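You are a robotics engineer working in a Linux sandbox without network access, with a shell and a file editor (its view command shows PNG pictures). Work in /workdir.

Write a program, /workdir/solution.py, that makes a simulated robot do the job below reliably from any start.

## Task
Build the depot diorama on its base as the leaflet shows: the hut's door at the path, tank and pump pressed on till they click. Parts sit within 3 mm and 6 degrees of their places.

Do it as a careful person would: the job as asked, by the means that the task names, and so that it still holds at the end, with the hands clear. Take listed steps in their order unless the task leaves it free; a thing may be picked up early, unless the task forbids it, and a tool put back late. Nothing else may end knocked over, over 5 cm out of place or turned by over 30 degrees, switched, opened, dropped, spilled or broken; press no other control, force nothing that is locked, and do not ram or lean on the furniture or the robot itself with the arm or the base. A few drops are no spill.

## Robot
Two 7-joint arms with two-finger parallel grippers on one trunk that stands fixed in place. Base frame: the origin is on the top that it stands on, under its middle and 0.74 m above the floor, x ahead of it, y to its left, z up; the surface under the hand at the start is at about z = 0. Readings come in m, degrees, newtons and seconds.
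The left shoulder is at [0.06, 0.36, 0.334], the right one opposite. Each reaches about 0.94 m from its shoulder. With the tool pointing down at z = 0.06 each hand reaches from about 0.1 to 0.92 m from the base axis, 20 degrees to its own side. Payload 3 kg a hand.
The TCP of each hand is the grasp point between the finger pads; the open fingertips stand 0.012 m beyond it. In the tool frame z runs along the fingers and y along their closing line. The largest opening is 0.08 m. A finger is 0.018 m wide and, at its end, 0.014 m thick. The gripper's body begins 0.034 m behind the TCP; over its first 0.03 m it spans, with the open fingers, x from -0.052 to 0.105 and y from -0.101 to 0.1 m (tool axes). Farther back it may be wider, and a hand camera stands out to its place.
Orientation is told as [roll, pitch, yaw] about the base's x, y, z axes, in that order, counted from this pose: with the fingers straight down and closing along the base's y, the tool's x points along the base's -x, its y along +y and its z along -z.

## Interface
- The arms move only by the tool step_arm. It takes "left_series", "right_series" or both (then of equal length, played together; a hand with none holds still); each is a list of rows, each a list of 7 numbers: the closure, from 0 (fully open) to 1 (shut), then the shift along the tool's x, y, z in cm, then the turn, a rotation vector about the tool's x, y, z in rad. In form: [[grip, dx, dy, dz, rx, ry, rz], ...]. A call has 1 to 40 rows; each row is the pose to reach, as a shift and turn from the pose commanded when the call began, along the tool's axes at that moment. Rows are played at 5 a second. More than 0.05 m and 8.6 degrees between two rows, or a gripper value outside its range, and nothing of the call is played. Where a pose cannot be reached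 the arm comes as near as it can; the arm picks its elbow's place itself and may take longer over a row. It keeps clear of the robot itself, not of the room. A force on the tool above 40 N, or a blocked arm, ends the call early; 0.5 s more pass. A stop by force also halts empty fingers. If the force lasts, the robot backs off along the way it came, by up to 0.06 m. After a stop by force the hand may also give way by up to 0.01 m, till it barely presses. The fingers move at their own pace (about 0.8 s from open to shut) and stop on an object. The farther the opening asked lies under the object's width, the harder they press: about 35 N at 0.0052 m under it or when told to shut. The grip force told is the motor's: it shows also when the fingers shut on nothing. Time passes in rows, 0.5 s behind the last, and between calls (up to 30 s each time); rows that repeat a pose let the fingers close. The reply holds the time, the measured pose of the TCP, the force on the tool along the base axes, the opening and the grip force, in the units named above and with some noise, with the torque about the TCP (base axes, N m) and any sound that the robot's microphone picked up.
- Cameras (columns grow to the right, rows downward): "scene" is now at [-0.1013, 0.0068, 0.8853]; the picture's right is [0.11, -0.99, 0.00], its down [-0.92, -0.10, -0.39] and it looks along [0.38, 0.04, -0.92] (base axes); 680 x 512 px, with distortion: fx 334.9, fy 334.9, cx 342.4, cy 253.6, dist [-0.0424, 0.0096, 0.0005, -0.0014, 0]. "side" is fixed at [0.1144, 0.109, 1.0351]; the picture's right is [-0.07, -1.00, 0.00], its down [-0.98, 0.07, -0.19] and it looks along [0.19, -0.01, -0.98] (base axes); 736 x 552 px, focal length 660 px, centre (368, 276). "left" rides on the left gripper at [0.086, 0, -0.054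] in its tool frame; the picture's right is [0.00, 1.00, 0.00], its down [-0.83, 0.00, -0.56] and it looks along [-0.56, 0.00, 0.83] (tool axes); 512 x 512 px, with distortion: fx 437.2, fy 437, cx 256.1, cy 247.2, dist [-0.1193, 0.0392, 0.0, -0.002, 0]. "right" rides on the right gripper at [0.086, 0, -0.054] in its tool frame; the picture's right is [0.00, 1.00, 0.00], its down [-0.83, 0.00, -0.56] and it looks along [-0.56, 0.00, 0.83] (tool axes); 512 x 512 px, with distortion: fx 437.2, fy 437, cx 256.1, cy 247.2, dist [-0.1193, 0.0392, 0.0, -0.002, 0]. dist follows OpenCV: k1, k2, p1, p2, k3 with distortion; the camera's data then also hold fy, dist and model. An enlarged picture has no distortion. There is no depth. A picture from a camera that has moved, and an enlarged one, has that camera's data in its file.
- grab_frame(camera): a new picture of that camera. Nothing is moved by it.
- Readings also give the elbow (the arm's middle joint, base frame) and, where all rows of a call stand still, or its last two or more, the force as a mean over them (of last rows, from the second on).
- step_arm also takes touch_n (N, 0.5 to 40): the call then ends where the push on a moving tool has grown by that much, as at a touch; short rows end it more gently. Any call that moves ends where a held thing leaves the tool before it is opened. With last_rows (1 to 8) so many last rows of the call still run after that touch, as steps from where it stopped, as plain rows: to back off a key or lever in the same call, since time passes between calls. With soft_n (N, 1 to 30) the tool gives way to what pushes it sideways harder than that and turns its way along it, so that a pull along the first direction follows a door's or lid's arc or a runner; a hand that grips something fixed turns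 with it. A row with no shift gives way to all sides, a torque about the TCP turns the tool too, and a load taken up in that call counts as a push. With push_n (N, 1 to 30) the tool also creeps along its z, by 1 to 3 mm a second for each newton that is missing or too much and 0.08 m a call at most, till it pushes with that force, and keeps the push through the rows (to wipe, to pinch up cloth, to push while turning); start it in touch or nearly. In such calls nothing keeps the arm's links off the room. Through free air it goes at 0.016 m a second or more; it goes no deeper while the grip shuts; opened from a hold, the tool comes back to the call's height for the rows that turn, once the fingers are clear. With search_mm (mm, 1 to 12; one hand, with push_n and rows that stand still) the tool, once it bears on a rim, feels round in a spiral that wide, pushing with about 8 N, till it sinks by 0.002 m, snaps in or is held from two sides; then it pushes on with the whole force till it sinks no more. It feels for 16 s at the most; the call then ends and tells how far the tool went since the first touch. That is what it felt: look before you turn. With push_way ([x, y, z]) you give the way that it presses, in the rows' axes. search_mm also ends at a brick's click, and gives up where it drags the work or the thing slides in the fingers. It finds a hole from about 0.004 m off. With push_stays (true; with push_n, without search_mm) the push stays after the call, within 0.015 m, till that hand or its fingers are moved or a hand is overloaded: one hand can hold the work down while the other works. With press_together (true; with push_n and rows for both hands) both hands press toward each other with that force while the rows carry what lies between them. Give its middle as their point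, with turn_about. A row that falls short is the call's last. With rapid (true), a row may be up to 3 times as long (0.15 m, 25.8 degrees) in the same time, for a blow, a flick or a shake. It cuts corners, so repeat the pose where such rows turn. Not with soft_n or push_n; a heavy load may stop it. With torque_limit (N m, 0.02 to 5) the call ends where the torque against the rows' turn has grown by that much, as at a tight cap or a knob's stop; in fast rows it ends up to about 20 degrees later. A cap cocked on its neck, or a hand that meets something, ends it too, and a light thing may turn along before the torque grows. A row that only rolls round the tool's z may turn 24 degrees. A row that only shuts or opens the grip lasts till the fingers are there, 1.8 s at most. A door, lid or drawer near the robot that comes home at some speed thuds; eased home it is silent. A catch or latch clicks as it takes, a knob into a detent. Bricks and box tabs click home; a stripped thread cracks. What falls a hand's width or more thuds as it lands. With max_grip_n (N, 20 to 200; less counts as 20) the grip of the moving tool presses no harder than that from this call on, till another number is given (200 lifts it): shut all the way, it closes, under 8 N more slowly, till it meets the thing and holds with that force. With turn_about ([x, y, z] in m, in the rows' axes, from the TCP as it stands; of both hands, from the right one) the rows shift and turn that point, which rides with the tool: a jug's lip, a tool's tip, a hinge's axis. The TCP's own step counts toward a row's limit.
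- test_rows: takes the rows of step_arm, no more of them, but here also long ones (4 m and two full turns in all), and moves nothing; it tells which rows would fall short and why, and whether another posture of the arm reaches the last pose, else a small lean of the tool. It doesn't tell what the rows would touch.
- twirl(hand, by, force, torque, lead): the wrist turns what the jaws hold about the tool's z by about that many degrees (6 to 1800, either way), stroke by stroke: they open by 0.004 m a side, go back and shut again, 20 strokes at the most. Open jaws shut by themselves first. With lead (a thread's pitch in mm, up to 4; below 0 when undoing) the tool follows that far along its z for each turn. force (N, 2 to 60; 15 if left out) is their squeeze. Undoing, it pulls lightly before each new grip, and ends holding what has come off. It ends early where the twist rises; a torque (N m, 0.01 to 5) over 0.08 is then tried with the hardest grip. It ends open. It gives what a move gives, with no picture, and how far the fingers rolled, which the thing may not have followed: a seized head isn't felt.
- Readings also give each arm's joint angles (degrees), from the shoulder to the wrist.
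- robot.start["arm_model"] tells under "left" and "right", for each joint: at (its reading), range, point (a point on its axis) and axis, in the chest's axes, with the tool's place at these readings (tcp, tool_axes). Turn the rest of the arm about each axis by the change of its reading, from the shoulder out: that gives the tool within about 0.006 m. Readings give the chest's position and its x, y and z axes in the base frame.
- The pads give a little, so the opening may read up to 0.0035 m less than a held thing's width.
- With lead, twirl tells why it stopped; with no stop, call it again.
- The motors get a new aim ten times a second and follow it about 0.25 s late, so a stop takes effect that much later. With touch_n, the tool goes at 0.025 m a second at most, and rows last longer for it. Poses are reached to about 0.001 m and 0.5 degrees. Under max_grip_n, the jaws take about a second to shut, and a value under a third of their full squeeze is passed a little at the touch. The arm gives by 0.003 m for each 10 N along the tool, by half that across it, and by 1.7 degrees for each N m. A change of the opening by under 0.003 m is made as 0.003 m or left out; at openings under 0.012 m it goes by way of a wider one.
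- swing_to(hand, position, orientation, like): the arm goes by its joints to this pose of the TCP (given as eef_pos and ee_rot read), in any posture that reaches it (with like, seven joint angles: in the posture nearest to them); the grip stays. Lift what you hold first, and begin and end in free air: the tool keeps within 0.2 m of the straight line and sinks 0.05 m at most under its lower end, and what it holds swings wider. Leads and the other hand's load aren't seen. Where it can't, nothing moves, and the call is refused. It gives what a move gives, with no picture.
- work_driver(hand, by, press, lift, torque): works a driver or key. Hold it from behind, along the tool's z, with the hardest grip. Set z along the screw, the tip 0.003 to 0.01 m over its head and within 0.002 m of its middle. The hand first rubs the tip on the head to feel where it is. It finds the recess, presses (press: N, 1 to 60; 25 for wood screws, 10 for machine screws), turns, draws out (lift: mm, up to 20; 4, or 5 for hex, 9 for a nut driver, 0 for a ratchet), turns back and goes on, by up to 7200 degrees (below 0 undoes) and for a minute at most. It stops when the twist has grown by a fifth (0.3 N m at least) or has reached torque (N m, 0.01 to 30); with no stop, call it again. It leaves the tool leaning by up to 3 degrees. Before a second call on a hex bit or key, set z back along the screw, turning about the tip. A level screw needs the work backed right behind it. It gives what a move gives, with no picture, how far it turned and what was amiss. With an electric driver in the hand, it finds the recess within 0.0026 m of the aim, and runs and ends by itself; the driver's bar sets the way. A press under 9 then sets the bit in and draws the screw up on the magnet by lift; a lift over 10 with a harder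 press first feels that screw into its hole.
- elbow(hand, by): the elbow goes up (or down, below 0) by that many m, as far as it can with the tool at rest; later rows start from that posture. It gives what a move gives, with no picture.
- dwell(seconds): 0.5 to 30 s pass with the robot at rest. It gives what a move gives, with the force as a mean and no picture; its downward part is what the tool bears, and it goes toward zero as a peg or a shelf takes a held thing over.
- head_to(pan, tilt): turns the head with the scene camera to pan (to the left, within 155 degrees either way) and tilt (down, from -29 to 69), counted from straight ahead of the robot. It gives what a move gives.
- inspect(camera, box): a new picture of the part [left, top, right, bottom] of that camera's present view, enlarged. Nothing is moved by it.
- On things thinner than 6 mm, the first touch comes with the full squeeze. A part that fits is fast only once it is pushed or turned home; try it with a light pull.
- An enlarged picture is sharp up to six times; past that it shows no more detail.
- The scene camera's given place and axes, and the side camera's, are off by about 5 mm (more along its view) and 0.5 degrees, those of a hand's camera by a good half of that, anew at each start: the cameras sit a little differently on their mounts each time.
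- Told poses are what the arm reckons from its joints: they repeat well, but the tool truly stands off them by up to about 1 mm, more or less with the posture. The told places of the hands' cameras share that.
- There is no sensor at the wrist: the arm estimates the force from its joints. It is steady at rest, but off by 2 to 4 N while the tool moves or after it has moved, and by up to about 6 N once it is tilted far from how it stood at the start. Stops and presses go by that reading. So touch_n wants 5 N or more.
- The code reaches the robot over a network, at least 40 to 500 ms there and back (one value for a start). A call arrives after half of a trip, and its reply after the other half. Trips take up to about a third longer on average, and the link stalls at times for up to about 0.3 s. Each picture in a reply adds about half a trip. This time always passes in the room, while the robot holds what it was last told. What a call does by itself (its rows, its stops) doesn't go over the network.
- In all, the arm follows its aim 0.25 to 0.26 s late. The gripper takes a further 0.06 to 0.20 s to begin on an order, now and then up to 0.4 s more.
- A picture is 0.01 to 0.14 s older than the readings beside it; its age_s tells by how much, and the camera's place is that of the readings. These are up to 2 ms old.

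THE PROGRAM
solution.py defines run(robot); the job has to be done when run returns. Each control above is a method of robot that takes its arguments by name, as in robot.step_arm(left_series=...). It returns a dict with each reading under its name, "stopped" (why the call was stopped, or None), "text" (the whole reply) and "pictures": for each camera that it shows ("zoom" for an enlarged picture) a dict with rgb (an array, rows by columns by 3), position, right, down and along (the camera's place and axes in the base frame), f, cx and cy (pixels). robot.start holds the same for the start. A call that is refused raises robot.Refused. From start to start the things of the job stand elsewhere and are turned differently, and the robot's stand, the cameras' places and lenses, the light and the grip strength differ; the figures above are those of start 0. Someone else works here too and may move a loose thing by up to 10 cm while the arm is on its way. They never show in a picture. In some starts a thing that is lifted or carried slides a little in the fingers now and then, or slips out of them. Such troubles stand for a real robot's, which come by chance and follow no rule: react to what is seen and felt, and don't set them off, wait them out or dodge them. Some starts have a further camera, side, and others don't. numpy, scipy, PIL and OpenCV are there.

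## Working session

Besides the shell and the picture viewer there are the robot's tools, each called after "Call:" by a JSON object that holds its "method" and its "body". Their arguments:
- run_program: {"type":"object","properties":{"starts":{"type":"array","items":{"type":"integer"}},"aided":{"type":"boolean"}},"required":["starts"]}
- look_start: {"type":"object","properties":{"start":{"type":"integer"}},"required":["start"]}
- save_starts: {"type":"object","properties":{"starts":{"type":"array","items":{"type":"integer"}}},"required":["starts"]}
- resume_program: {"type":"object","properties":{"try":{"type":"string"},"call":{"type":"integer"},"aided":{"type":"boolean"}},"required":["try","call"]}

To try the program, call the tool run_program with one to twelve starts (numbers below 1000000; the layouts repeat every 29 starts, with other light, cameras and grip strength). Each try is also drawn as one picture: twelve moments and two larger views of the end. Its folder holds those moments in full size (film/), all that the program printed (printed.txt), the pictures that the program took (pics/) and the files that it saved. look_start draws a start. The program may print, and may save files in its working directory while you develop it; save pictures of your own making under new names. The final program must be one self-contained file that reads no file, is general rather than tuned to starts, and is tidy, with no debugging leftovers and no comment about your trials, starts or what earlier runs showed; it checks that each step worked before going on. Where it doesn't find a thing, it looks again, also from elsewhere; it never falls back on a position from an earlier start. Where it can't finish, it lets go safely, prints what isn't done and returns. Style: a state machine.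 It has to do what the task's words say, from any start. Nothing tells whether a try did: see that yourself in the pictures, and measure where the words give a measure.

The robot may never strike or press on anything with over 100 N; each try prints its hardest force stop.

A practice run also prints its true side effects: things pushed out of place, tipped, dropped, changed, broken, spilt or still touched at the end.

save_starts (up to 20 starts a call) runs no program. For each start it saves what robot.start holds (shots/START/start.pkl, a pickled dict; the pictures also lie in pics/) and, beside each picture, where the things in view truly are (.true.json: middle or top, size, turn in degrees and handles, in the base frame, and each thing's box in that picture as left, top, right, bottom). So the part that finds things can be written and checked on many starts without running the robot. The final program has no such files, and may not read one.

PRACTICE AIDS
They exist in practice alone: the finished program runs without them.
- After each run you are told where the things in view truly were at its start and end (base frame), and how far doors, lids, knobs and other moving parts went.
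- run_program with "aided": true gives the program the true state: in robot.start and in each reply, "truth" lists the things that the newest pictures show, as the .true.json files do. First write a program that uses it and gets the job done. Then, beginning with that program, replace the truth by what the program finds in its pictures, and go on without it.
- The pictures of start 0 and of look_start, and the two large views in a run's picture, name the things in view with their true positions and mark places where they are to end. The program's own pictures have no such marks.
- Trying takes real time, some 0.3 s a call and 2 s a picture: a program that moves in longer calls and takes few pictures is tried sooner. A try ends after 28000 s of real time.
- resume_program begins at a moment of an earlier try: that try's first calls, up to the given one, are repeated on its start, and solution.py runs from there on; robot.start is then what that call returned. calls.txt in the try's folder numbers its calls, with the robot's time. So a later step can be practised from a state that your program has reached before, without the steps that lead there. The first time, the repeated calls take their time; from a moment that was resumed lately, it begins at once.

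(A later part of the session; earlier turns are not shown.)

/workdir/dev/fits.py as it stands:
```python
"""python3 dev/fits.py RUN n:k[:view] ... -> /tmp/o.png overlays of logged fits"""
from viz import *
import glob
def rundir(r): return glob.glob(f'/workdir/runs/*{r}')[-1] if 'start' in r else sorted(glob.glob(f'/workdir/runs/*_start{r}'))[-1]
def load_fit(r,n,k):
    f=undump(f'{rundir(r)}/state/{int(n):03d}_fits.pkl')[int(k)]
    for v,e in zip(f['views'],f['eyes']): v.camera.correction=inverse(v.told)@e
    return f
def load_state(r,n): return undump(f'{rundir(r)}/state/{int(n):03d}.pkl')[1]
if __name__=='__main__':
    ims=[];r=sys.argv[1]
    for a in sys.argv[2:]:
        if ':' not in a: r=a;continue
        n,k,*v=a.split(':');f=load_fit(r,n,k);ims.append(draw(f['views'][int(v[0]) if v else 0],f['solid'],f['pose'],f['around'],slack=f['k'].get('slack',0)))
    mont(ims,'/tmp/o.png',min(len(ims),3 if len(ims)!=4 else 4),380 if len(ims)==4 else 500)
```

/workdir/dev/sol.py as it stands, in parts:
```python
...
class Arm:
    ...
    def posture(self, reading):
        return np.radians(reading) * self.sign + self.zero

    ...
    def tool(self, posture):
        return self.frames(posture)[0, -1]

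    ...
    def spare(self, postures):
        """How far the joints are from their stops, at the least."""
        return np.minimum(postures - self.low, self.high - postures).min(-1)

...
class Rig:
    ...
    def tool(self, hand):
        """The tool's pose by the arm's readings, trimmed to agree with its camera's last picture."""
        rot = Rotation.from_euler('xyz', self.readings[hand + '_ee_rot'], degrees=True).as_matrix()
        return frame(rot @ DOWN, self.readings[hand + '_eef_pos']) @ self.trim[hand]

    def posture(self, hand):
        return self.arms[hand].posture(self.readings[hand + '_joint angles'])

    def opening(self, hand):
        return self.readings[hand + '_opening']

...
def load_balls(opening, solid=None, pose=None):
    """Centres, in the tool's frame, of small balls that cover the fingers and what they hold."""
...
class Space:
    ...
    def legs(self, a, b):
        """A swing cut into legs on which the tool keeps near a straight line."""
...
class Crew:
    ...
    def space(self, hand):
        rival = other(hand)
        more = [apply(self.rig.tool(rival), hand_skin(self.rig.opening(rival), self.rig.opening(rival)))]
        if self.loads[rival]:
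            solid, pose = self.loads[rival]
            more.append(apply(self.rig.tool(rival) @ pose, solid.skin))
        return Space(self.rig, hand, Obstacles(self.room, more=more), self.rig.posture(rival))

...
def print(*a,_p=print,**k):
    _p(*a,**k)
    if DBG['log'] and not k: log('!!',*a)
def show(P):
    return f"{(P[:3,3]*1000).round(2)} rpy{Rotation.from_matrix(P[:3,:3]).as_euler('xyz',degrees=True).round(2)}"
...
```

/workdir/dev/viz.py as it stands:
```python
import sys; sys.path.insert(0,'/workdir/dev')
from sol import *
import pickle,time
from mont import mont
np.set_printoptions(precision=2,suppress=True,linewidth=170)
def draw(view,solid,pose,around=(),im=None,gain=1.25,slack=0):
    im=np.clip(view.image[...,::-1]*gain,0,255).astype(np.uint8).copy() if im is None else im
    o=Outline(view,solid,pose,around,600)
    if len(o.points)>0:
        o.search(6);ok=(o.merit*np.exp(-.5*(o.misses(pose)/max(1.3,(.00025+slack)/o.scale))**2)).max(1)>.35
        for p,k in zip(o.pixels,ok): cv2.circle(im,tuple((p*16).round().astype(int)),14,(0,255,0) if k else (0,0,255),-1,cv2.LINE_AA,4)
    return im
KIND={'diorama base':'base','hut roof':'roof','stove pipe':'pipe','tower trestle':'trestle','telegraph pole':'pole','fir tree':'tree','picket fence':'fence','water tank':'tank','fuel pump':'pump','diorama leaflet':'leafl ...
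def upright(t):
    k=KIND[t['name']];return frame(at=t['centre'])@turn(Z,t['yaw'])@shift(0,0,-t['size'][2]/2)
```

View /tmp/o.png

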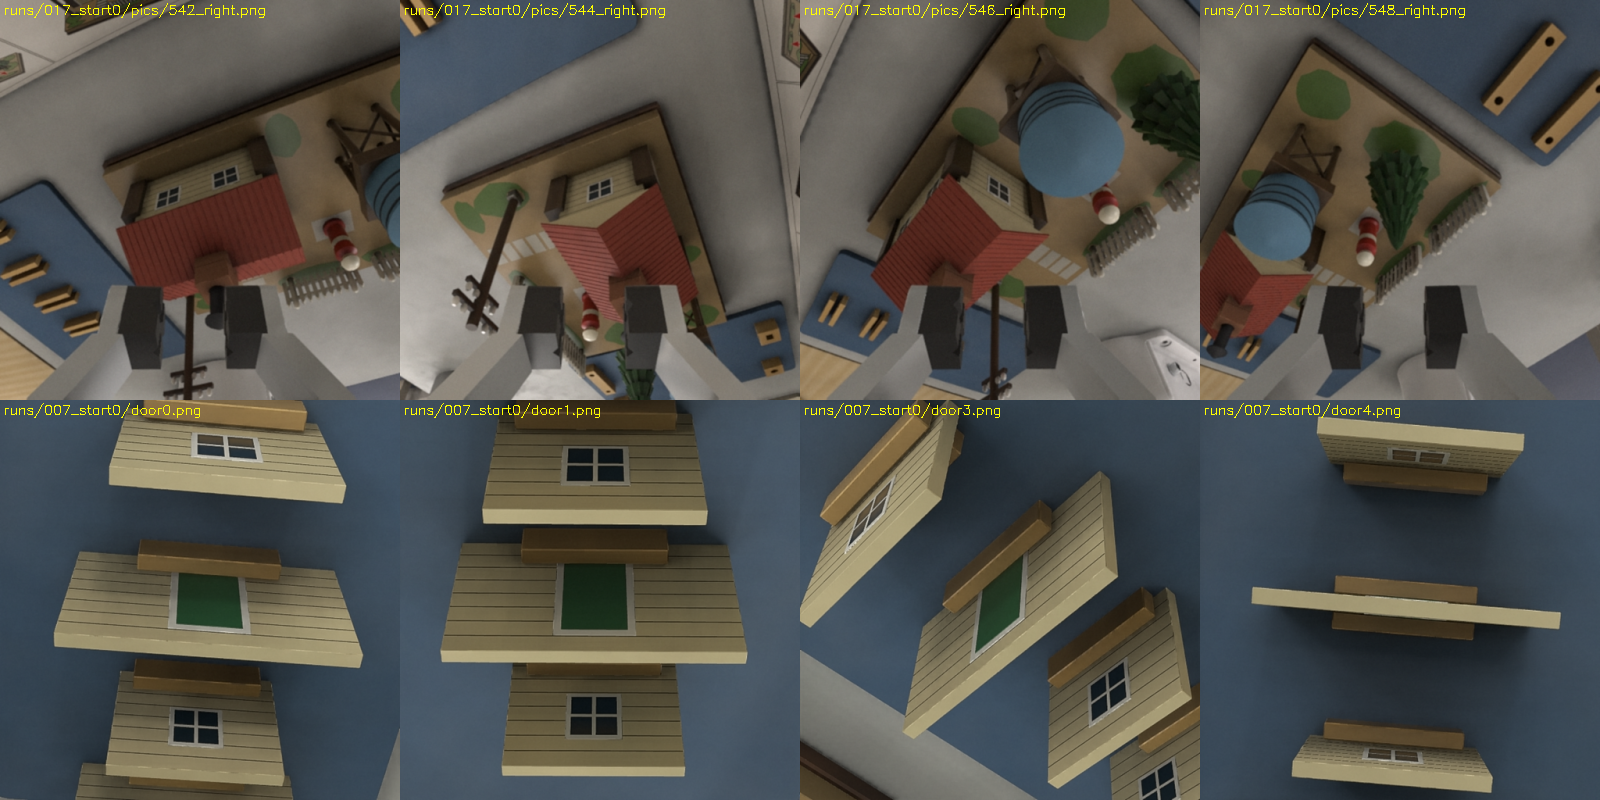

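```bash
cd /workdir && python3 dev/lg.py 0 95 143-144 147-149 | cut -c1-170;  python3 dev/lg.py 1 8 70 | cut -c1-170; grep -n -i -B1 "refus\|no way" runs/017_start[01]/calls.txt | cut -c1-400
```

```text
[95] CARRY pump call=300 t=460 cpu=44
 fit#0 measure_held pump q=0.73 n=198 d=[-0.21 0.05 -1.11] [2.58 0.14 -1.26]
 fit#1 measure_held pump q=0.73 n=197 d=[-0.3 0.48 -1.44] [2.68 0.04 -1.2]
 302 swing_to r [157.95 -64.45 114.53] F[-2. -0.4 1.1] o17.7 dq1 
!! Could not see how it sits in the fingers and bring it to its goal: swing_to was refused: it found no way there; nothing moved.
 move offer right cost 1.3 lean 0/82 w17.8 open33 grip [5. -0.01 15.31] rpy[27.99 -87.13 -28.38]
[143] AIM fence call=430 t=658 cpu=58
 fit#0 measure_held fence q=0.77 n=201 d=[-0.04 -0.13 -0.15] [0.06 0.2 0.25]
 fit#1 measure_held fence q=0.77 n=207 d=[0.08 0.11 -3.47] [-0.58 0.35 0.13]
 fit#2 follow base q=0.79 n=243 d=[0.79 -1.17 0.67] [-0.18 -0.02 0.05]
 432 step_arm r [251.82 90.84 76.26] F[-1.8 0.2 0.4] o5.1 rows4 T[-0.14 -0.21 -0.05] 
 433 step_arm r [251.12 90.54 76.16] F[-1.4 -0.2 0.4] o5.1 rows3 T[-0.04 -0.12 -0.08] 
 435 inspect {'camera': 'right', 'box': [40, 11, 441, 412]} {'1.21 times; it has an f, cx and cy of its own': ''}
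 fit#3 measure_held fence q=0.78 n=402 d=[-0.11 0. -0.13] [0. 0.22 0.05]
 fit#4 measure_held fence q=0.74 n=440 d=[0.4 2.04 -5.32] [1.35 -0.05 0.14]
 fit#5 follow base q=0.80 n=400 d=[-0.05 -0.16 0.53] [-0.02 -0.16 0.07]
 436 step_arm r [250.38 90.24 70.68] F[-0.3 0.4 0.1] o5.1 rows3 T[-0.1 0.06 0.02] 
 437 step_arm r [251.77 90.54 72.08] F[-1.7 -0.7 -0.7] o5.1 rows3 T[0.03 -0.12 -0.11] 
 438 step_arm r [250.77 90.24 71.08] F[-1.6 0.7 0.2] o5.1 rows3 T[-0.22 -0.08 -0.06] 
[144] INSERT fence call=438 t=666 cpu=58
 439 step_arm {'touch_n': 6} r [251.07 90.33 66.98] F[-0.8 0.6 0.6] o5.1 rows6 T[-0.21 -0.02 -0.09] stopped in row 6 (right hand): touch 
 440 step_arm {'push_n': 12, 'search_mm': 2} r [252.46 88.43 66.98] F[1.2 1. 10.3] o5.1 rows5 T[-0.12 -0.19 -0.17] {'the right tool went since the first touch': [0.0012, 
 441 step_arm r [250.88 87.33 66.97] F[-1. 1.5 2.5] o5.1 rows1 T[-0.04 -0.14 -0.12] 
!! Could not ease it in and push it home: the fence does not go in.
 shortfall 12.3
[147] AIM fence call=444 t=690 cpu=59
 fit#0 measure_held fence q=0.76 n=206 d=[0.02 -0.23 -0.42] [0.11 -0.08 0.15]
 fit#1 measure_held fence q=0.78 n=206 d=[0.19 0.26 -2.49] [-0.24 -0.07 0.05]
 fit#2 follow base q=0.78 n=248 d=[-0.09 0.04 -0.33] [-0.07 -0.01 -0.08]
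 446 step_arm r [251.22 91.13 77.25] F[-1.7 -0.6 0.2] o5.1 rows4 T[-0.01 -0.17 0.12] 
 448 inspect {'camera': 'right', 'box': [38, 6, 439, 408]} {'1.21 times; it has an f, cx and cy of its own': ''}
 fit#3 measure_held fence q=0.76 n=417 d=[-0.01 0.06 -0.32] [0.21 -0.05 0.04]
 fit#4 measure_held fence q=0.78 n=427 d=[0.42 0.73 -5.38] [1.46 -0.45 0.2]
 fit#5 follow base q=0.78 n=431 d=[-0.18 0.05 -0.08] [-0.03 -0.05 0.02]
 449 step_arm r [251. 91.31 71.64] F[-1.7 -0.3 0.2] o5.1 rows3 T[-0.11 -0.17 0.06] 
[148] INSERT fence call=449 t=694 cpu=59
 450 step_arm {'touch_n': 6} r [251.5 91.21 66.44] F[-1.8 -0.8 0.4] o5.1 rows6 T[-0.01 -0.19 0.] stopped in row 6 (right hand): touch 
 451 step_arm {'touch_n': 10} r [251.5 91.31 66.44] F[-1.8 -0.5 0.6] o5.1 rows6 T[-0.04 -0.17 0.03] stopped in row 3 (right hand): touch 
 452 step_arm {'push_n': 12} r [251.8 91.81 66.54] F[-3.5 -1.6 13.2] o5.1 rows5 T[-0.22 -0.11 0.02] 
 453 step_arm r [251.5 91.51 66.64] F[-1.2 0.5 5.1] o5.1 rows1 T[-0.08 -0.22 0.02] 
 shortfall 11.6
[149] RELEASE fence call=453 t=699 cpu=59
 fit#0 measure_held fence q=0.75 n=201 d=[0.12 0.1 -0.33] [0.16 -0.12 0.08]
 fit#1 measure_held fence q=0.74 n=226 d=[0.31 0.1 -2.75] [4.17 -0.89 0.42]
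 fit#2 follow base q=0.82 n=211 d=[0.52 0. -0.05] [-0. -0.02 -0.04]
!! Could not let go and back off: the fence is not in its seat.
 on seat [-0.65 0.86 11.07]mm [-0.51 0.46 -179.91]deg [0.9 11.1 0.4] False
[8] CARRY window wall call=26 t=61 cpu=26
 fit#0 measure_held window wall q=0.79 n=184 d=[-0.11 0.22 0.06] [0.21 0.1 -0.36]
 fit#1 measure_held window wall q=0.79 n=181 d=[-0.13 0.02 0.61] [0.36 0.09 -0.35]
 28 swing_to l [487.13 549.61 247.02] F[0.3 -0.8 -0.6] o5.0 dq0 
 29 swing_to l [561.52 509.63 244.69] F[-1.1 2.2 0.] o5.0 dq7 
 30 swing_to l [567.21 512.57 226.87] F[0.8 0.5 -1.1] o5.0 dq36 
!! Could not see how it sits in the fingers and bring it to its goal: swing_to was refused: it found no way there; nothing moved.
 move seat left cost 2.4 lean 8/7 w5.3 open17 grip [0.06 -0.09 44.88] rpy[179.92 -7.47 -179.48]
[70] CARRY trestle call=217 t=357 cpu=40
 fit#0 measure_held trestle q=0.73 n=184 d=[-0.34 -1.67 -0.4] [-0.72 0.5 -0.19]
 fit#1 measure_held trestle q=0.73 n=185 d=[-0.33 -1.89 -1.] [-0.71 0.57 -0.17]
 219 swing_to r [273.73 178.56 199.88] F[-0.1 -1.2 0.1] o45.7 dq2 
 220 swing_to r [449.16 69.89 294.16] F[-0.7 -0.4 -1.5] o45.7 dq4 
!! Could not see how it sits in the fingers and bring it to its goal: swing_to was refused: it found no way there; nothing moved.
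 move seat right cost 0.6 lean 23/24 w46.2 open58 grip [0.33 -0.05 81.77] rpy[179.3 -23.43 -179.58]
```

```bash
cd /workdir && python3 dev/lg.py 0 153 158 | cut -c1-150; grep "440 step" runs/017_start0/log.txt | cut -c100-600; cat > dev/tmp.py <<'EOF'
from fits import *
for r,n in (('0',95),('1',8),('1',70)):
    b=load_state(r,n+1);b0=load_state(r,n);h=b.hand;sp=b0.crew.space(h);m=b.move
    print(r,n,'now',np.degrees(b.rig.posture(h)).round())
    route=sp.route(b0.rig.posture(h),m.leave.posture if m.purpose=='offer' else m.leave.laden,load_balls(b.rig.opening(h),*b.crew.loads[h]))
    for p in [route[0]]+[l for a,c in zip(route,route[1:]) for l in sp.legs(a,c)]: print('   ',np.degrees(p).round(),show(sp.arm.tool(p)),sp.arm.spare(p[None]).round(2))
print(np.degrees(sp.arm.low),np.degrees(sp.arm.high))
EOF
python3 dev/tmp.py 2>&1 | grep -v -i "gimbal\|return f"; rm -f /tmp/o.png; python3 dev/fits.py 0 143:3:1 143:5:1 149:0
```

```text
[153] INSERT fence call=465 t=711 cpu=60
 466 step_arm {'touch_n': 6} r [251.39 93.68 66.41] F[-1.3 -0.9 3.5] o5.1 rows6 T[-0.03 -0.12 0.15] 
 467 step_arm {'touch_n': 10} r [251.59 94.58 66.21] F[-0.3 0. 0.2] o5.1 rows5 T[-0.04 0.01 0.09] stopped in row 3 (right hand): touch 
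 468 step_arm {'push_n': 12} r [251.29 94.28 66.21] F[-2.4 -1.9 12.] o5.1 rows5 T[-0.1 0.09 0.03] 
 469 step_arm r [251.49 93.58 66.61] F[-1.2 0.5 4.] o5.1 rows1 T[0.01 -0.02 0.03] 
 shortfall 10.2
[158] INSERT fence call=480 t=727 cpu=62
 481 step_arm {'touch_n': 6} r [252.5 96.93 61.57] F[-0.1 0.8 1.1] o5.1 rows6 T[-0.31 -0.09 -0.06] 
 482 step_arm {'touch_n': 10} r [252.1 96.83 52.87] F[-2.6 0.2 1.5] o5.1 rows5 T[-0.23 -0.24 -0.11] stopped in row 5 (right hand): touch 
 483 step_arm {'push_n': 12} r [252.3 96.93 52.87] F[-3.9 -1.3 11.1] o5.1 rows5 T[-0.29 -0.13 -0.11] 
 484 step_arm r [252.4 96.83 52.87] F[-3.4 0.8 5.3] o5.1 rows1 T[-0.18 -0.15 -0.11] 
 shortfall 0.2
 T[-0.12 -0.19 -0.17]  {'the right tool went since the first touch': [0.0012, -0.002, -0.0001]}
0 95 now [ 132.   20.  -80. -157. -109.  210.   95.]
    [ 133.   22.  -54. -159. -112.  199.   92.] [  43.02 -104.48   48.61] rpy[179.98  -0.17 -77.24] [0.24]
    [ 132.   20.  -80. -158. -108.  210.   94.] [157.24 -64.2  113.86] rpy[ 174.32   10.1  -107.45] [0.05]
    [ 131.    0.  -79. -147.  -78.  210.   85.] [204.96 118.15 279.45] rpy[ 145.78   35.44 -136.27] [0.06]
    [  89.   -5.  -39. -136.  -39.  162.   68.] [420.22  94.24 321.53] rpy[ 167.3    32.61 -167.55] [0.67]
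    [  48.  -10.    0. -125.    0.  115.   50.] [395.59   7.14 365.01] rpy[-180.      0.    177.71] [0.86]
    [  16.    3.   21. -126.   31.  102.   50.] [366.28 -17.77 265.98] rpy[-173.01  -38.48  149.97] [0.83]
    [ -16.   15.   41. -128.   62.   90.   50.] [383.53  -6.06 291.08] rpy[-131.65  -77.72   86.14] [0.8]
1 8 now [  32.    0.  -19. -141.  -81.  166.  -25.]
    [  19.   15.    5. -141.  -17.  152.  -46.] [488.16 549.52  87.53] rpy[-179.44   -7.45  -94.22] [0.58]
    [  18.   -5.    8. -138.   -8.  129.  -55.] [488.16 549.52 247.53] rpy[-179.44   -7.45  -94.22] [0.63]
    [  43.   -2.  -24. -140.  -45.  148.  -40.] [561.71 510.14 245.58] rpy[-157.02  -16.28  -87.94] [0.6]
    [  67.    1.  -55. -141.  -82.  167.  -24.] [567.32 512.51 227.99] rpy[-146.56  -20.54  -71.25] [0.57]
    [ 117.    7. -117. -145. -157.  205.    6.] [399.65 407.52 182.4 ] rpy[-169.98  -11.61  -27.07] [0.13]
    [ 117.   15. -117. -157. -157.  205.    6.] [308.94 379.67 147.28] rpy[179.91  -7.45 -27.36] [0.13]
1 70 now [  48.   -0.    1. -132.  -34.  152.  -76.]
    [  68.   21.   15. -135.  -65.  176. -121.] [ 48.88 188.27 115.93] rpy[179.53 -23.22  86.32] [0.65]
    [  60.   10.    6. -133.  -50.  164.  -99.] [275.14 177.24 200.05] rpy[-174.14  -27.2    28.53] [0.71]
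    [  53.   -0.   -4. -132.  -34.  152.  -76.] [448.74  69.74 293.66] rpy[-159.85  -20.51  -30.94] [0.74]
    [ 50.  39.  10. -72.  18. 119.  75.] [424.68 321.76 297.22] rpy[166.7  -20.47 157.3 ] [0.76]
    [ 50.  51.  10. -72.  18. 119.  75.] [409.28 303.11 140.47] rpy[179.23 -23.49 152.6 ] [0.76]
[-164.  -99. -164. -174. -164.    1. -209.] [164.  99. 164.  -6. 164. 213. 119.]
```

View /tmp/o.png

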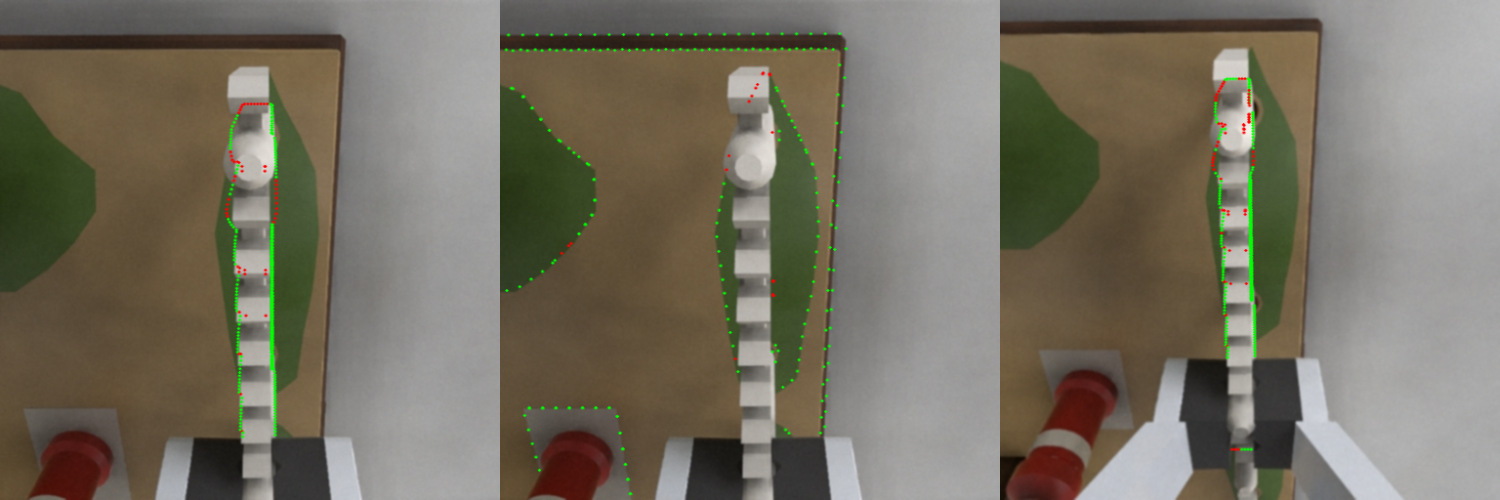

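```bash
cd /workdir && python3 dev/lg.py 0 138-142 152 157 | grep "fit#\|^\[\|move" | grep "fence\|^\[\|move" | cut -c1-130; cat src/c_vision.py
```

```text
[138] LOCATE call=418 t=636 cpu=55
[139] PLAN fence call=418 t=636 cpu=55
 move seat right cost 2.8 lean 8/7 w6.1 open18 grip [28.39 0. 42.97] rpy[180. -7.5 180.]
[140] REACH fence call=418 t=636 cpu=57
 fit#1 review fence q=0.59 n=218 d=[-0.2 -3.38 0.9] [0.24 0.5 -0.28]
[141] GRASP fence call=422 t=645 cpu=57
[142] CARRY fence call=426 t=653 cpu=57
 fit#0 measure_held fence q=0.57 n=140 d=[0.06 -0.34 -0.03] [-0.07 0.16 -0.39]
 fit#1 measure_held fence q=0.59 n=138 d=[0.33 1.49 -5.47] [0.99 0.22 -0.12]
 fit#2 measure_held fence q=0.51 n=178 d=[0.11 -2.29 6.2] [2.79 -0.24 0.32]
 fit#3 measure_held fence q=0.54 n=174 d=[-0.36 -7.98 8.17] [-10.32 0.74 -0.]
 fit#4 measure_held fence q=0.59 n=135 d=[0.36 2.61 -4.62] [4.5 -0.19 -0.13]
 fit#5 measure_held fence q=0.35 n=254 d=[-0.25 -7.08 4.46] [-10.05 0.76 0.06]
 fit#6 measure_held fence q=0.52 n=96 d=[1.18 9.26 -11.57] [6.09 -0.41 0.26]
 fit#7 measure_held fence q=0.47 n=248 d=[0.52 -1.42 2.12] [-0.18 -0.39 0.12]
 fit#8 measure_held fence q=0.50 n=83 d=[1.18 8.63 -20.66] [15.43 -1.19 0.15]
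 move seat right cost 1.0 lean 8/7 w6.7 open18 grip [28.62 0.34 43.29] rpy[-179.92 -7.6 -179.87]
[152] AIM fence call=457 t=704 cpu=60
 fit#0 measure_held fence q=0.75 n=215 d=[-0.04 -0.27 -0.62] [0.09 0.02 -0.05]
 fit#1 measure_held fence q=0.74 n=235 d=[0.15 0.02 -2.22] [3.23 -0.53 0.23]
 fit#3 measure_held fence q=0.79 n=423 d=[-0.07 -1.3 -0.49] [-0.05 -0.18 0.14]
 fit#4 measure_held fence q=0.75 n=480 d=[-0.2 -1.99 1.29] [3. -0.8 0.33]
[157] AIM fence call=473 t=721 cpu=61
 fit#0 measure_held fence q=0.95 n=210 d=[0.01 -0.01 -0.03] [-0. -0.06 0.04]
 fit#1 measure_held fence q=0.95 n=209 d=[0.02 0. -0.03] [-0.03 -0.06 0.04]
 fit#3 measure_held fence q=0.96 n=422 d=[0.01 0.01 -0.] [-0.03 -0.02 0.01]
 fit#4 measure_held fence q=0.96 n=426 d=[0.01 0.02 -0.06] [-0.06 -0.03 0.01]
# ------------------------------------------------------------------ pictures

def tone(rgb):
    """Log brightness and two colour coordinates."""
    r, g, b = np.moveaxis(np.log(np.maximum(rgb, 0) + 8), -1, 0)
    return np.stack([(r + g + b) / 3, r - g, (r + g) / 2 - b], -1)


def unlike(seen, wanted):
    """How far seen tones are from wanted ones, as a sum of squares."""
    strength, hue = np.hypot(wanted[..., 1], wanted[..., 2]), np.arctan2(wanted[..., 1], wanted[..., 2])
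    a, b = np.sin(hue), np.cos(hue)
    d = seen - wanted
    return ((d[..., 0] / 0.33) ** 2
            + ((d[..., 1] * a + d[..., 2] * b) / (0.05 + 0.16 * strength)) ** 2
            + ((d[..., 1] * b - d[..., 2] * a) / (0.035 + 0.05 * strength)) ** 2)


class Camera:
    """What has been learnt of a camera: how it sits on its mount, and its colour cast."""

    def __init__(self, name):
        self.name, self.correction, self.gain = name, np.eye(4), np.ones(3)
        self.doubt = np.linalg.inv(leeway(3, 4, 0.25, 0.25) if name in HANDS else leeway(5, 8, 0.5, 0.5))

    def learn(self, view, solid, fit, true_pose, known):
        """Corrects the mount by a fit of a body whose pose is known, with that information matrix."""
        rot, lever = view.pose[:3, :3], apply(fit.pose, solid.centre) - view.eye
        slopes = np.block([[rot, np.cross(rot.T, lever).T], [np.zeros((3, 3)), rot]])
        noise = 4 * np.linalg.inv(fit.information + leeway(50, 50, 20, 20)) + np.linalg.inv(known)
        trust = self.doubt @ slopes.T @ np.linalg.inv(slopes @ self.doubt @ slopes.T + noise)
        self.correction = self.correction @ from_twist(-trust @ offset_from(fit.pose, true_pose, solid.centre))
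        self.doubt = self.doubt - trust @ slopes @ self.doubt


class View:
    """A picture without distortion. Its screens are the parts of the robot that may hide things in it."""

    def __init__(self, picture, camera):
        self.camera, self.screens = camera, []
        self.f, self.middle = picture['f'], np.array([picture['cx'], picture['cy']])
        rgb = np.asarray(picture['rgb'])
        self.size = np.array(rgb.shape[1::-1])
        if picture.get('dist') is not None:
            lens = np.array([[self.f, 0, self.middle[0]], [0, picture.get('fy', self.f), self.middle[1]], [0, 0, 1]])
            ideal = lens.copy()
            ideal[1, 1] = self.f
            rgb = cv2.undistort(rgb, lens, np.asarray(picture['dist'], float), None, ideal)
        self.rgb = rgb
        axes = np.array([picture['right'], picture['down'], picture['along']]).T
        self.told = frame(Rotation.from_matrix(axes).as_matrix(), picture['position'])
        self.balance(camera.gain)

    def balance(self, gain):
        self.image = cv2.GaussianBlur((self.rgb * gain).astype(np.float32), (0, 0), 0.7)

    @property
    def pose(self):
        return self.told @ self.camera.correction

    @property
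    def eye(self):
        return self.pose[:3, 3]

    def project(self, points):
        p = (np.asarray(points) - self.eye) @ self.pose[:3, :3]
        return p[..., :2] / np.maximum(p[..., 2:], 1e-3) * self.f + self.middle

    def rays(self, pixels):
        d = (np.asarray(pixels, float) - self.middle) / self.f
        return unit(np.concatenate([d, np.ones_like(d[..., :1])], -1) @ self.pose[:3, :3].T)

    def on_level(self, pixels, z):
        rays = self.rays(pixels)
        return self.eye + rays * ((z - self.eye[2]) / np.minimum(rays[..., 2:], -1e-3))

    def shows(self, points, border=4):
        pixels = self.project(points)
        return np.all((pixels >= border) & (pixels <= self.size - 1 - border), -1)

    def pixel_size(self, point):
        return np.linalg.norm(point - self.eye) / self.f

    def sample(self, pixels):
        pixels = pixels.astype(np.float32)
        return cv2.remap(self.image, pixels[..., 0], pixels[..., 1], cv2.INTER_LINEAR,
                         borderMode=cv2.BORDER_REPLICATE)


def trace(bodies, eye, rays):
    """What the rays meet first among (solid, pose) bodies: body, depth, material, normal."""
    depth, body = np.full(len(rays), np.inf), np.full(len(rays), -1)
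    material, normal = np.zeros(len(rays), int), np.tile(Z, (len(rays), 1))
    for k, (solid, pose) in enumerate(bodies):
        i, d, m, n = solid.cast(apply(inverse(pose), eye), rays @ pose[:3, :3])
        nearer = d < depth[i]
        i = i[nearer]
        body[i], depth[i], material[i], normal[i] = k, d[nearer], m[nearer], n[nearer] @ pose[:3, :3].T
    return body, depth, material, normal


def shaded(material, normal):
    return tone(ALBEDO[material] * np.interp(normal[:, 2], (-1, 0, 1), (0.4, 0.65, 1))[:, None])


class Outline:
    """Points on the edges that a body should show in a view, and the edges found near them."""

    def __init__(self, view, solid, pose, around, count):
        self.view = view
        eye = apply(inverse(pose), view.eye)
        facing = np.einsum('ijk,ik->ij', solid.edge_normals, eye - solid.edges[:, 0]) > 0
        sharp = np.einsum('ij,ij->i', solid.edge_normals[:, 0], solid.edge_normals[:, 1]) < 0.75
        edges = solid.edges[(facing[:, 0] != facing[:, 1]) | (facing[:, 0] & sharp)]
        ends = view.project(apply(pose, edges))
        inside = np.clip(ends, 0, view.size)
        run = ends[:, 1] - ends[:, 0]
        step = max(3.0, np.linalg.norm(inside[:, 1] - inside[:, 0], axis=1).sum() / (3 * count))
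        length = np.minimum(np.linalg.norm(run, axis=1), 3000)
        marks = np.diff(np.floor(np.r_[0, np.cumsum(length)] / step)).astype(int)
        edge = np.repeat(np.arange(len(edges)), marks)
        share = (np.arange(len(edge)) - np.repeat(np.cumsum(marks) - marks, marks) + 0.5) / marks[edge]
        points = edges[edge, 0] + share[:, None] * (edges[edge, 1] - edges[edge, 0])
        keep = view.shows(apply(pose, points))
        points, across = points[keep], unit(run[edge[keep]]) @ [[0, 1], [-1, 0]]

        bodies = [(solid, pose)] + list(around) + view.screens
        offsets = apply(pose, points) - view.eye
        keep = trace(bodies, view.eye, unit(offsets))[1] > np.linalg.norm(offsets, axis=1) - 0.2 * MM
        points, across = points[keep], across[keep]
        pixels = view.project(apply(pose, points))
        sides = np.vstack([pixels - 1.6 * across, pixels + 1.6 * across])
        body, _, material, normal = trace(bodies, view.eye, view.rays(sides))
        own, tones = (body == 0).reshape(2, -1), shaded(material, normal).reshape(2, -1, 3)
        contrast = np.linalg.norm((tones[1] - tones[0]) * [1, 2, 2], axis=1)
        keep = own.any(0) & ((contrast > 0.25) | ~own.all(0)) & ~(body > len(around)).reshape(2, -1).any(0)
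        self.points, self.across, self.pixels = points[keep], across[keep], pixels[keep]
        self.own, self.tones = own[:, keep], tones[:, keep]
        self.weight = np.clip(contrast[keep] / 0.4, 0.3, 1)
        self.scale = view.pixel_size(apply(pose, solid.centre))

    def search(self, reach):
        """Keeps, for each point, the best few edges within reach (pixels) across it."""
        steps = np.arange(-reach - 4, reach + 5)
        line = self.view.sample(self.pixels[:, None] + steps[:, None] * self.across[:, None])
        rise = (line[:, 2:] - line[:, :-2])[:, 2:-2]
        level = rise.mean(-1, keepdims=True)
        rise = np.sqrt(level[..., 0] ** 2 + 1.5 * ((rise - level) ** 2).sum(-1))
        before, at, after = rise[:, :-2], rise[:, 1:-1], rise[:, 2:]
        place = steps[4:-4] + np.clip((after - before) / (2 * (2 * at - before - after) + 1e-6), -0.5, 0.5)
        tones = tone(line)
        sides = np.array([tones[:, 2:-6], tones[:, 6:-2]])
        seen = (sides[1] - sides[0]) * [1, 2, 2]
        strength = np.linalg.norm(seen, axis=-1)
        agree = np.einsum('ijk,ik->ij', unit(seen), unit((self.tones[1] - self.tones[0]) * [1, 2, 2]))
        wrong = 0.45 * unlike(sides, self.tones[:, :, None])
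        swapped = np.clip(np.minimum(wrong, 12) - 3 * 0.45 * unlike(sides, self.tones[::-1, :, None]), 0, None)
        wrong = np.where(self.own[:, :, None], wrong, np.minimum(wrong, 6) * 0.4 + swapped).sum(0)
        merit = ((at >= before) & (at > after)) * np.clip((strength - 0.05) / 0.15, 0, 1)
        merit = merit * np.clip(0.7 + 0.6 * agree, 0.25, 1) / (1 + (wrong / 9) ** 2)
        best = np.argsort(-merit, axis=1)[:, :4]
        self.merit = np.take_along_axis(merit, best, 1)
        self.found = np.take_along_axis(place, best, 1) + (self.pixels * self.across).sum(1)[:, None]

    def misses(self, pose):
        return self.found - (self.view.project(apply(pose, self.points)) * self.across).sum(1)[:, None]

    def slopes(self, pose, pivot):
        """How the points move across their edges with a shift, a turn about the pivot, and a swelling."""
        points, rot = apply(pose, self.points), self.view.pose[:3, :3]
        p = (points - self.view.eye) @ rot
        pull = np.c_[self.across, -(self.across * p[:, :2]).sum(1) / p[:, 2]] * (self.view.f / p[:, 2:]) @ rot.T
        return np.c_[pull, np.cross(points - pivot, pull), (1.0 * self.own[0] - self.own[1]) / self.scale]


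class Fit:
    """A pose found in pictures. Its information matrix is for shifts, and turns about the body's centre."""

    def __init__(self, pose, quality=0.0, information=None, points=0):
        self.pose, self.quality, self.points = pose, quality, points
        self.information = np.zeros((6, 6)) if information is None else information


def leeway(sideways, up, tilt, spin):
    """The information matrix of a pose known to so many mm and degrees."""
    return np.diag(1 / np.r_[np.array([sideways, sideways, up]) * MM, np.radians([tilt, tilt, spin])] ** 2)


def offset_from(pose, start, centre):
    return np.r_[apply(pose, centre) - apply(start, centre),
                 cv2.Rodrigues(pose[:3, :3] @ start[:3, :3].T)[0].ravel()]


def nudged(pose, change, centre):
    return shift(*change[:3]) @ about(apply(pose, centre), from_twist(np.r_[0, 0, 0, change[3:]])) @ pose


def fit_pose(solid, start, views, around, reach, prior, anchor=None, count=300, slack=0.0):
    """Moves a body from start till its edges lie on those of the views; its outline may swell a little.

    reach is how far off it may be (m); prior is what is known of its pose beside the views, about
    anchor; slack is how truly the model renders its outline (m).
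    """
    pose, anchor, swelling = start, start if anchor is None else anchor, 0.0
    for span in (reach, reach / 3, 0):
        outlines = [o for o in (Outline(v, solid, pose, around, count) for v in views) if len(o.points) > 4]
        if not outlines:
            return Fit(start)
        known = np.pad(prior, (0, 1))
        known[6, 6] = (0.05 * MM + 0.3 * slack + 0.2 * outlines[0].scale) ** -2
        for o in outlines:
            o.search(int(np.clip(max(span, 2 * slack) / o.scale + 3, 4, 90)))
        for width in np.geomspace(0.6, 0.04, 9):
            information, pull, matched = np.zeros((7, 7)), np.zeros(7), 0.0
            for o in outlines:
                sigma = max(0.7, width * span / o.scale, slack / o.scale)
                slopes = o.slopes(pose, apply(pose, solid.centre))
                miss = o.misses(pose) - swelling * slopes[:, 6:]
                like = o.merit * np.exp(-0.5 * (miss / sigma) ** 2)
                total = like.sum(1)
                weight = o.weight * total / (total + 0.2) / sigma ** 2 * min(1, 60 / len(total))
                information += (slopes.T * weight) @ slopes
                pull += slopes.T @ (weight * (like * miss).sum(1) / (total + 1e-9))
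                tight = max(1.3, (0.25 * MM + slack) / o.scale)
                matched += o.weight @ (o.merit * np.exp(-0.5 * (miss / tight) ** 2)).max(1)
            change = np.linalg.solve(information + known, pull - known @ np.r_[offset_from(pose, anchor, solid.centre), swelling])
            pose, swelling = nudged(pose, change[:6], solid.centre), swelling + change[6]
    information -= np.outer(information[6], information[6]) / (information[6, 6] + known[6, 6])
    return Fit(pose, matched / sum(o.weight.sum() for o in outlines), information[:6, :6],
               sum(len(o.points) for o in outlines))
```

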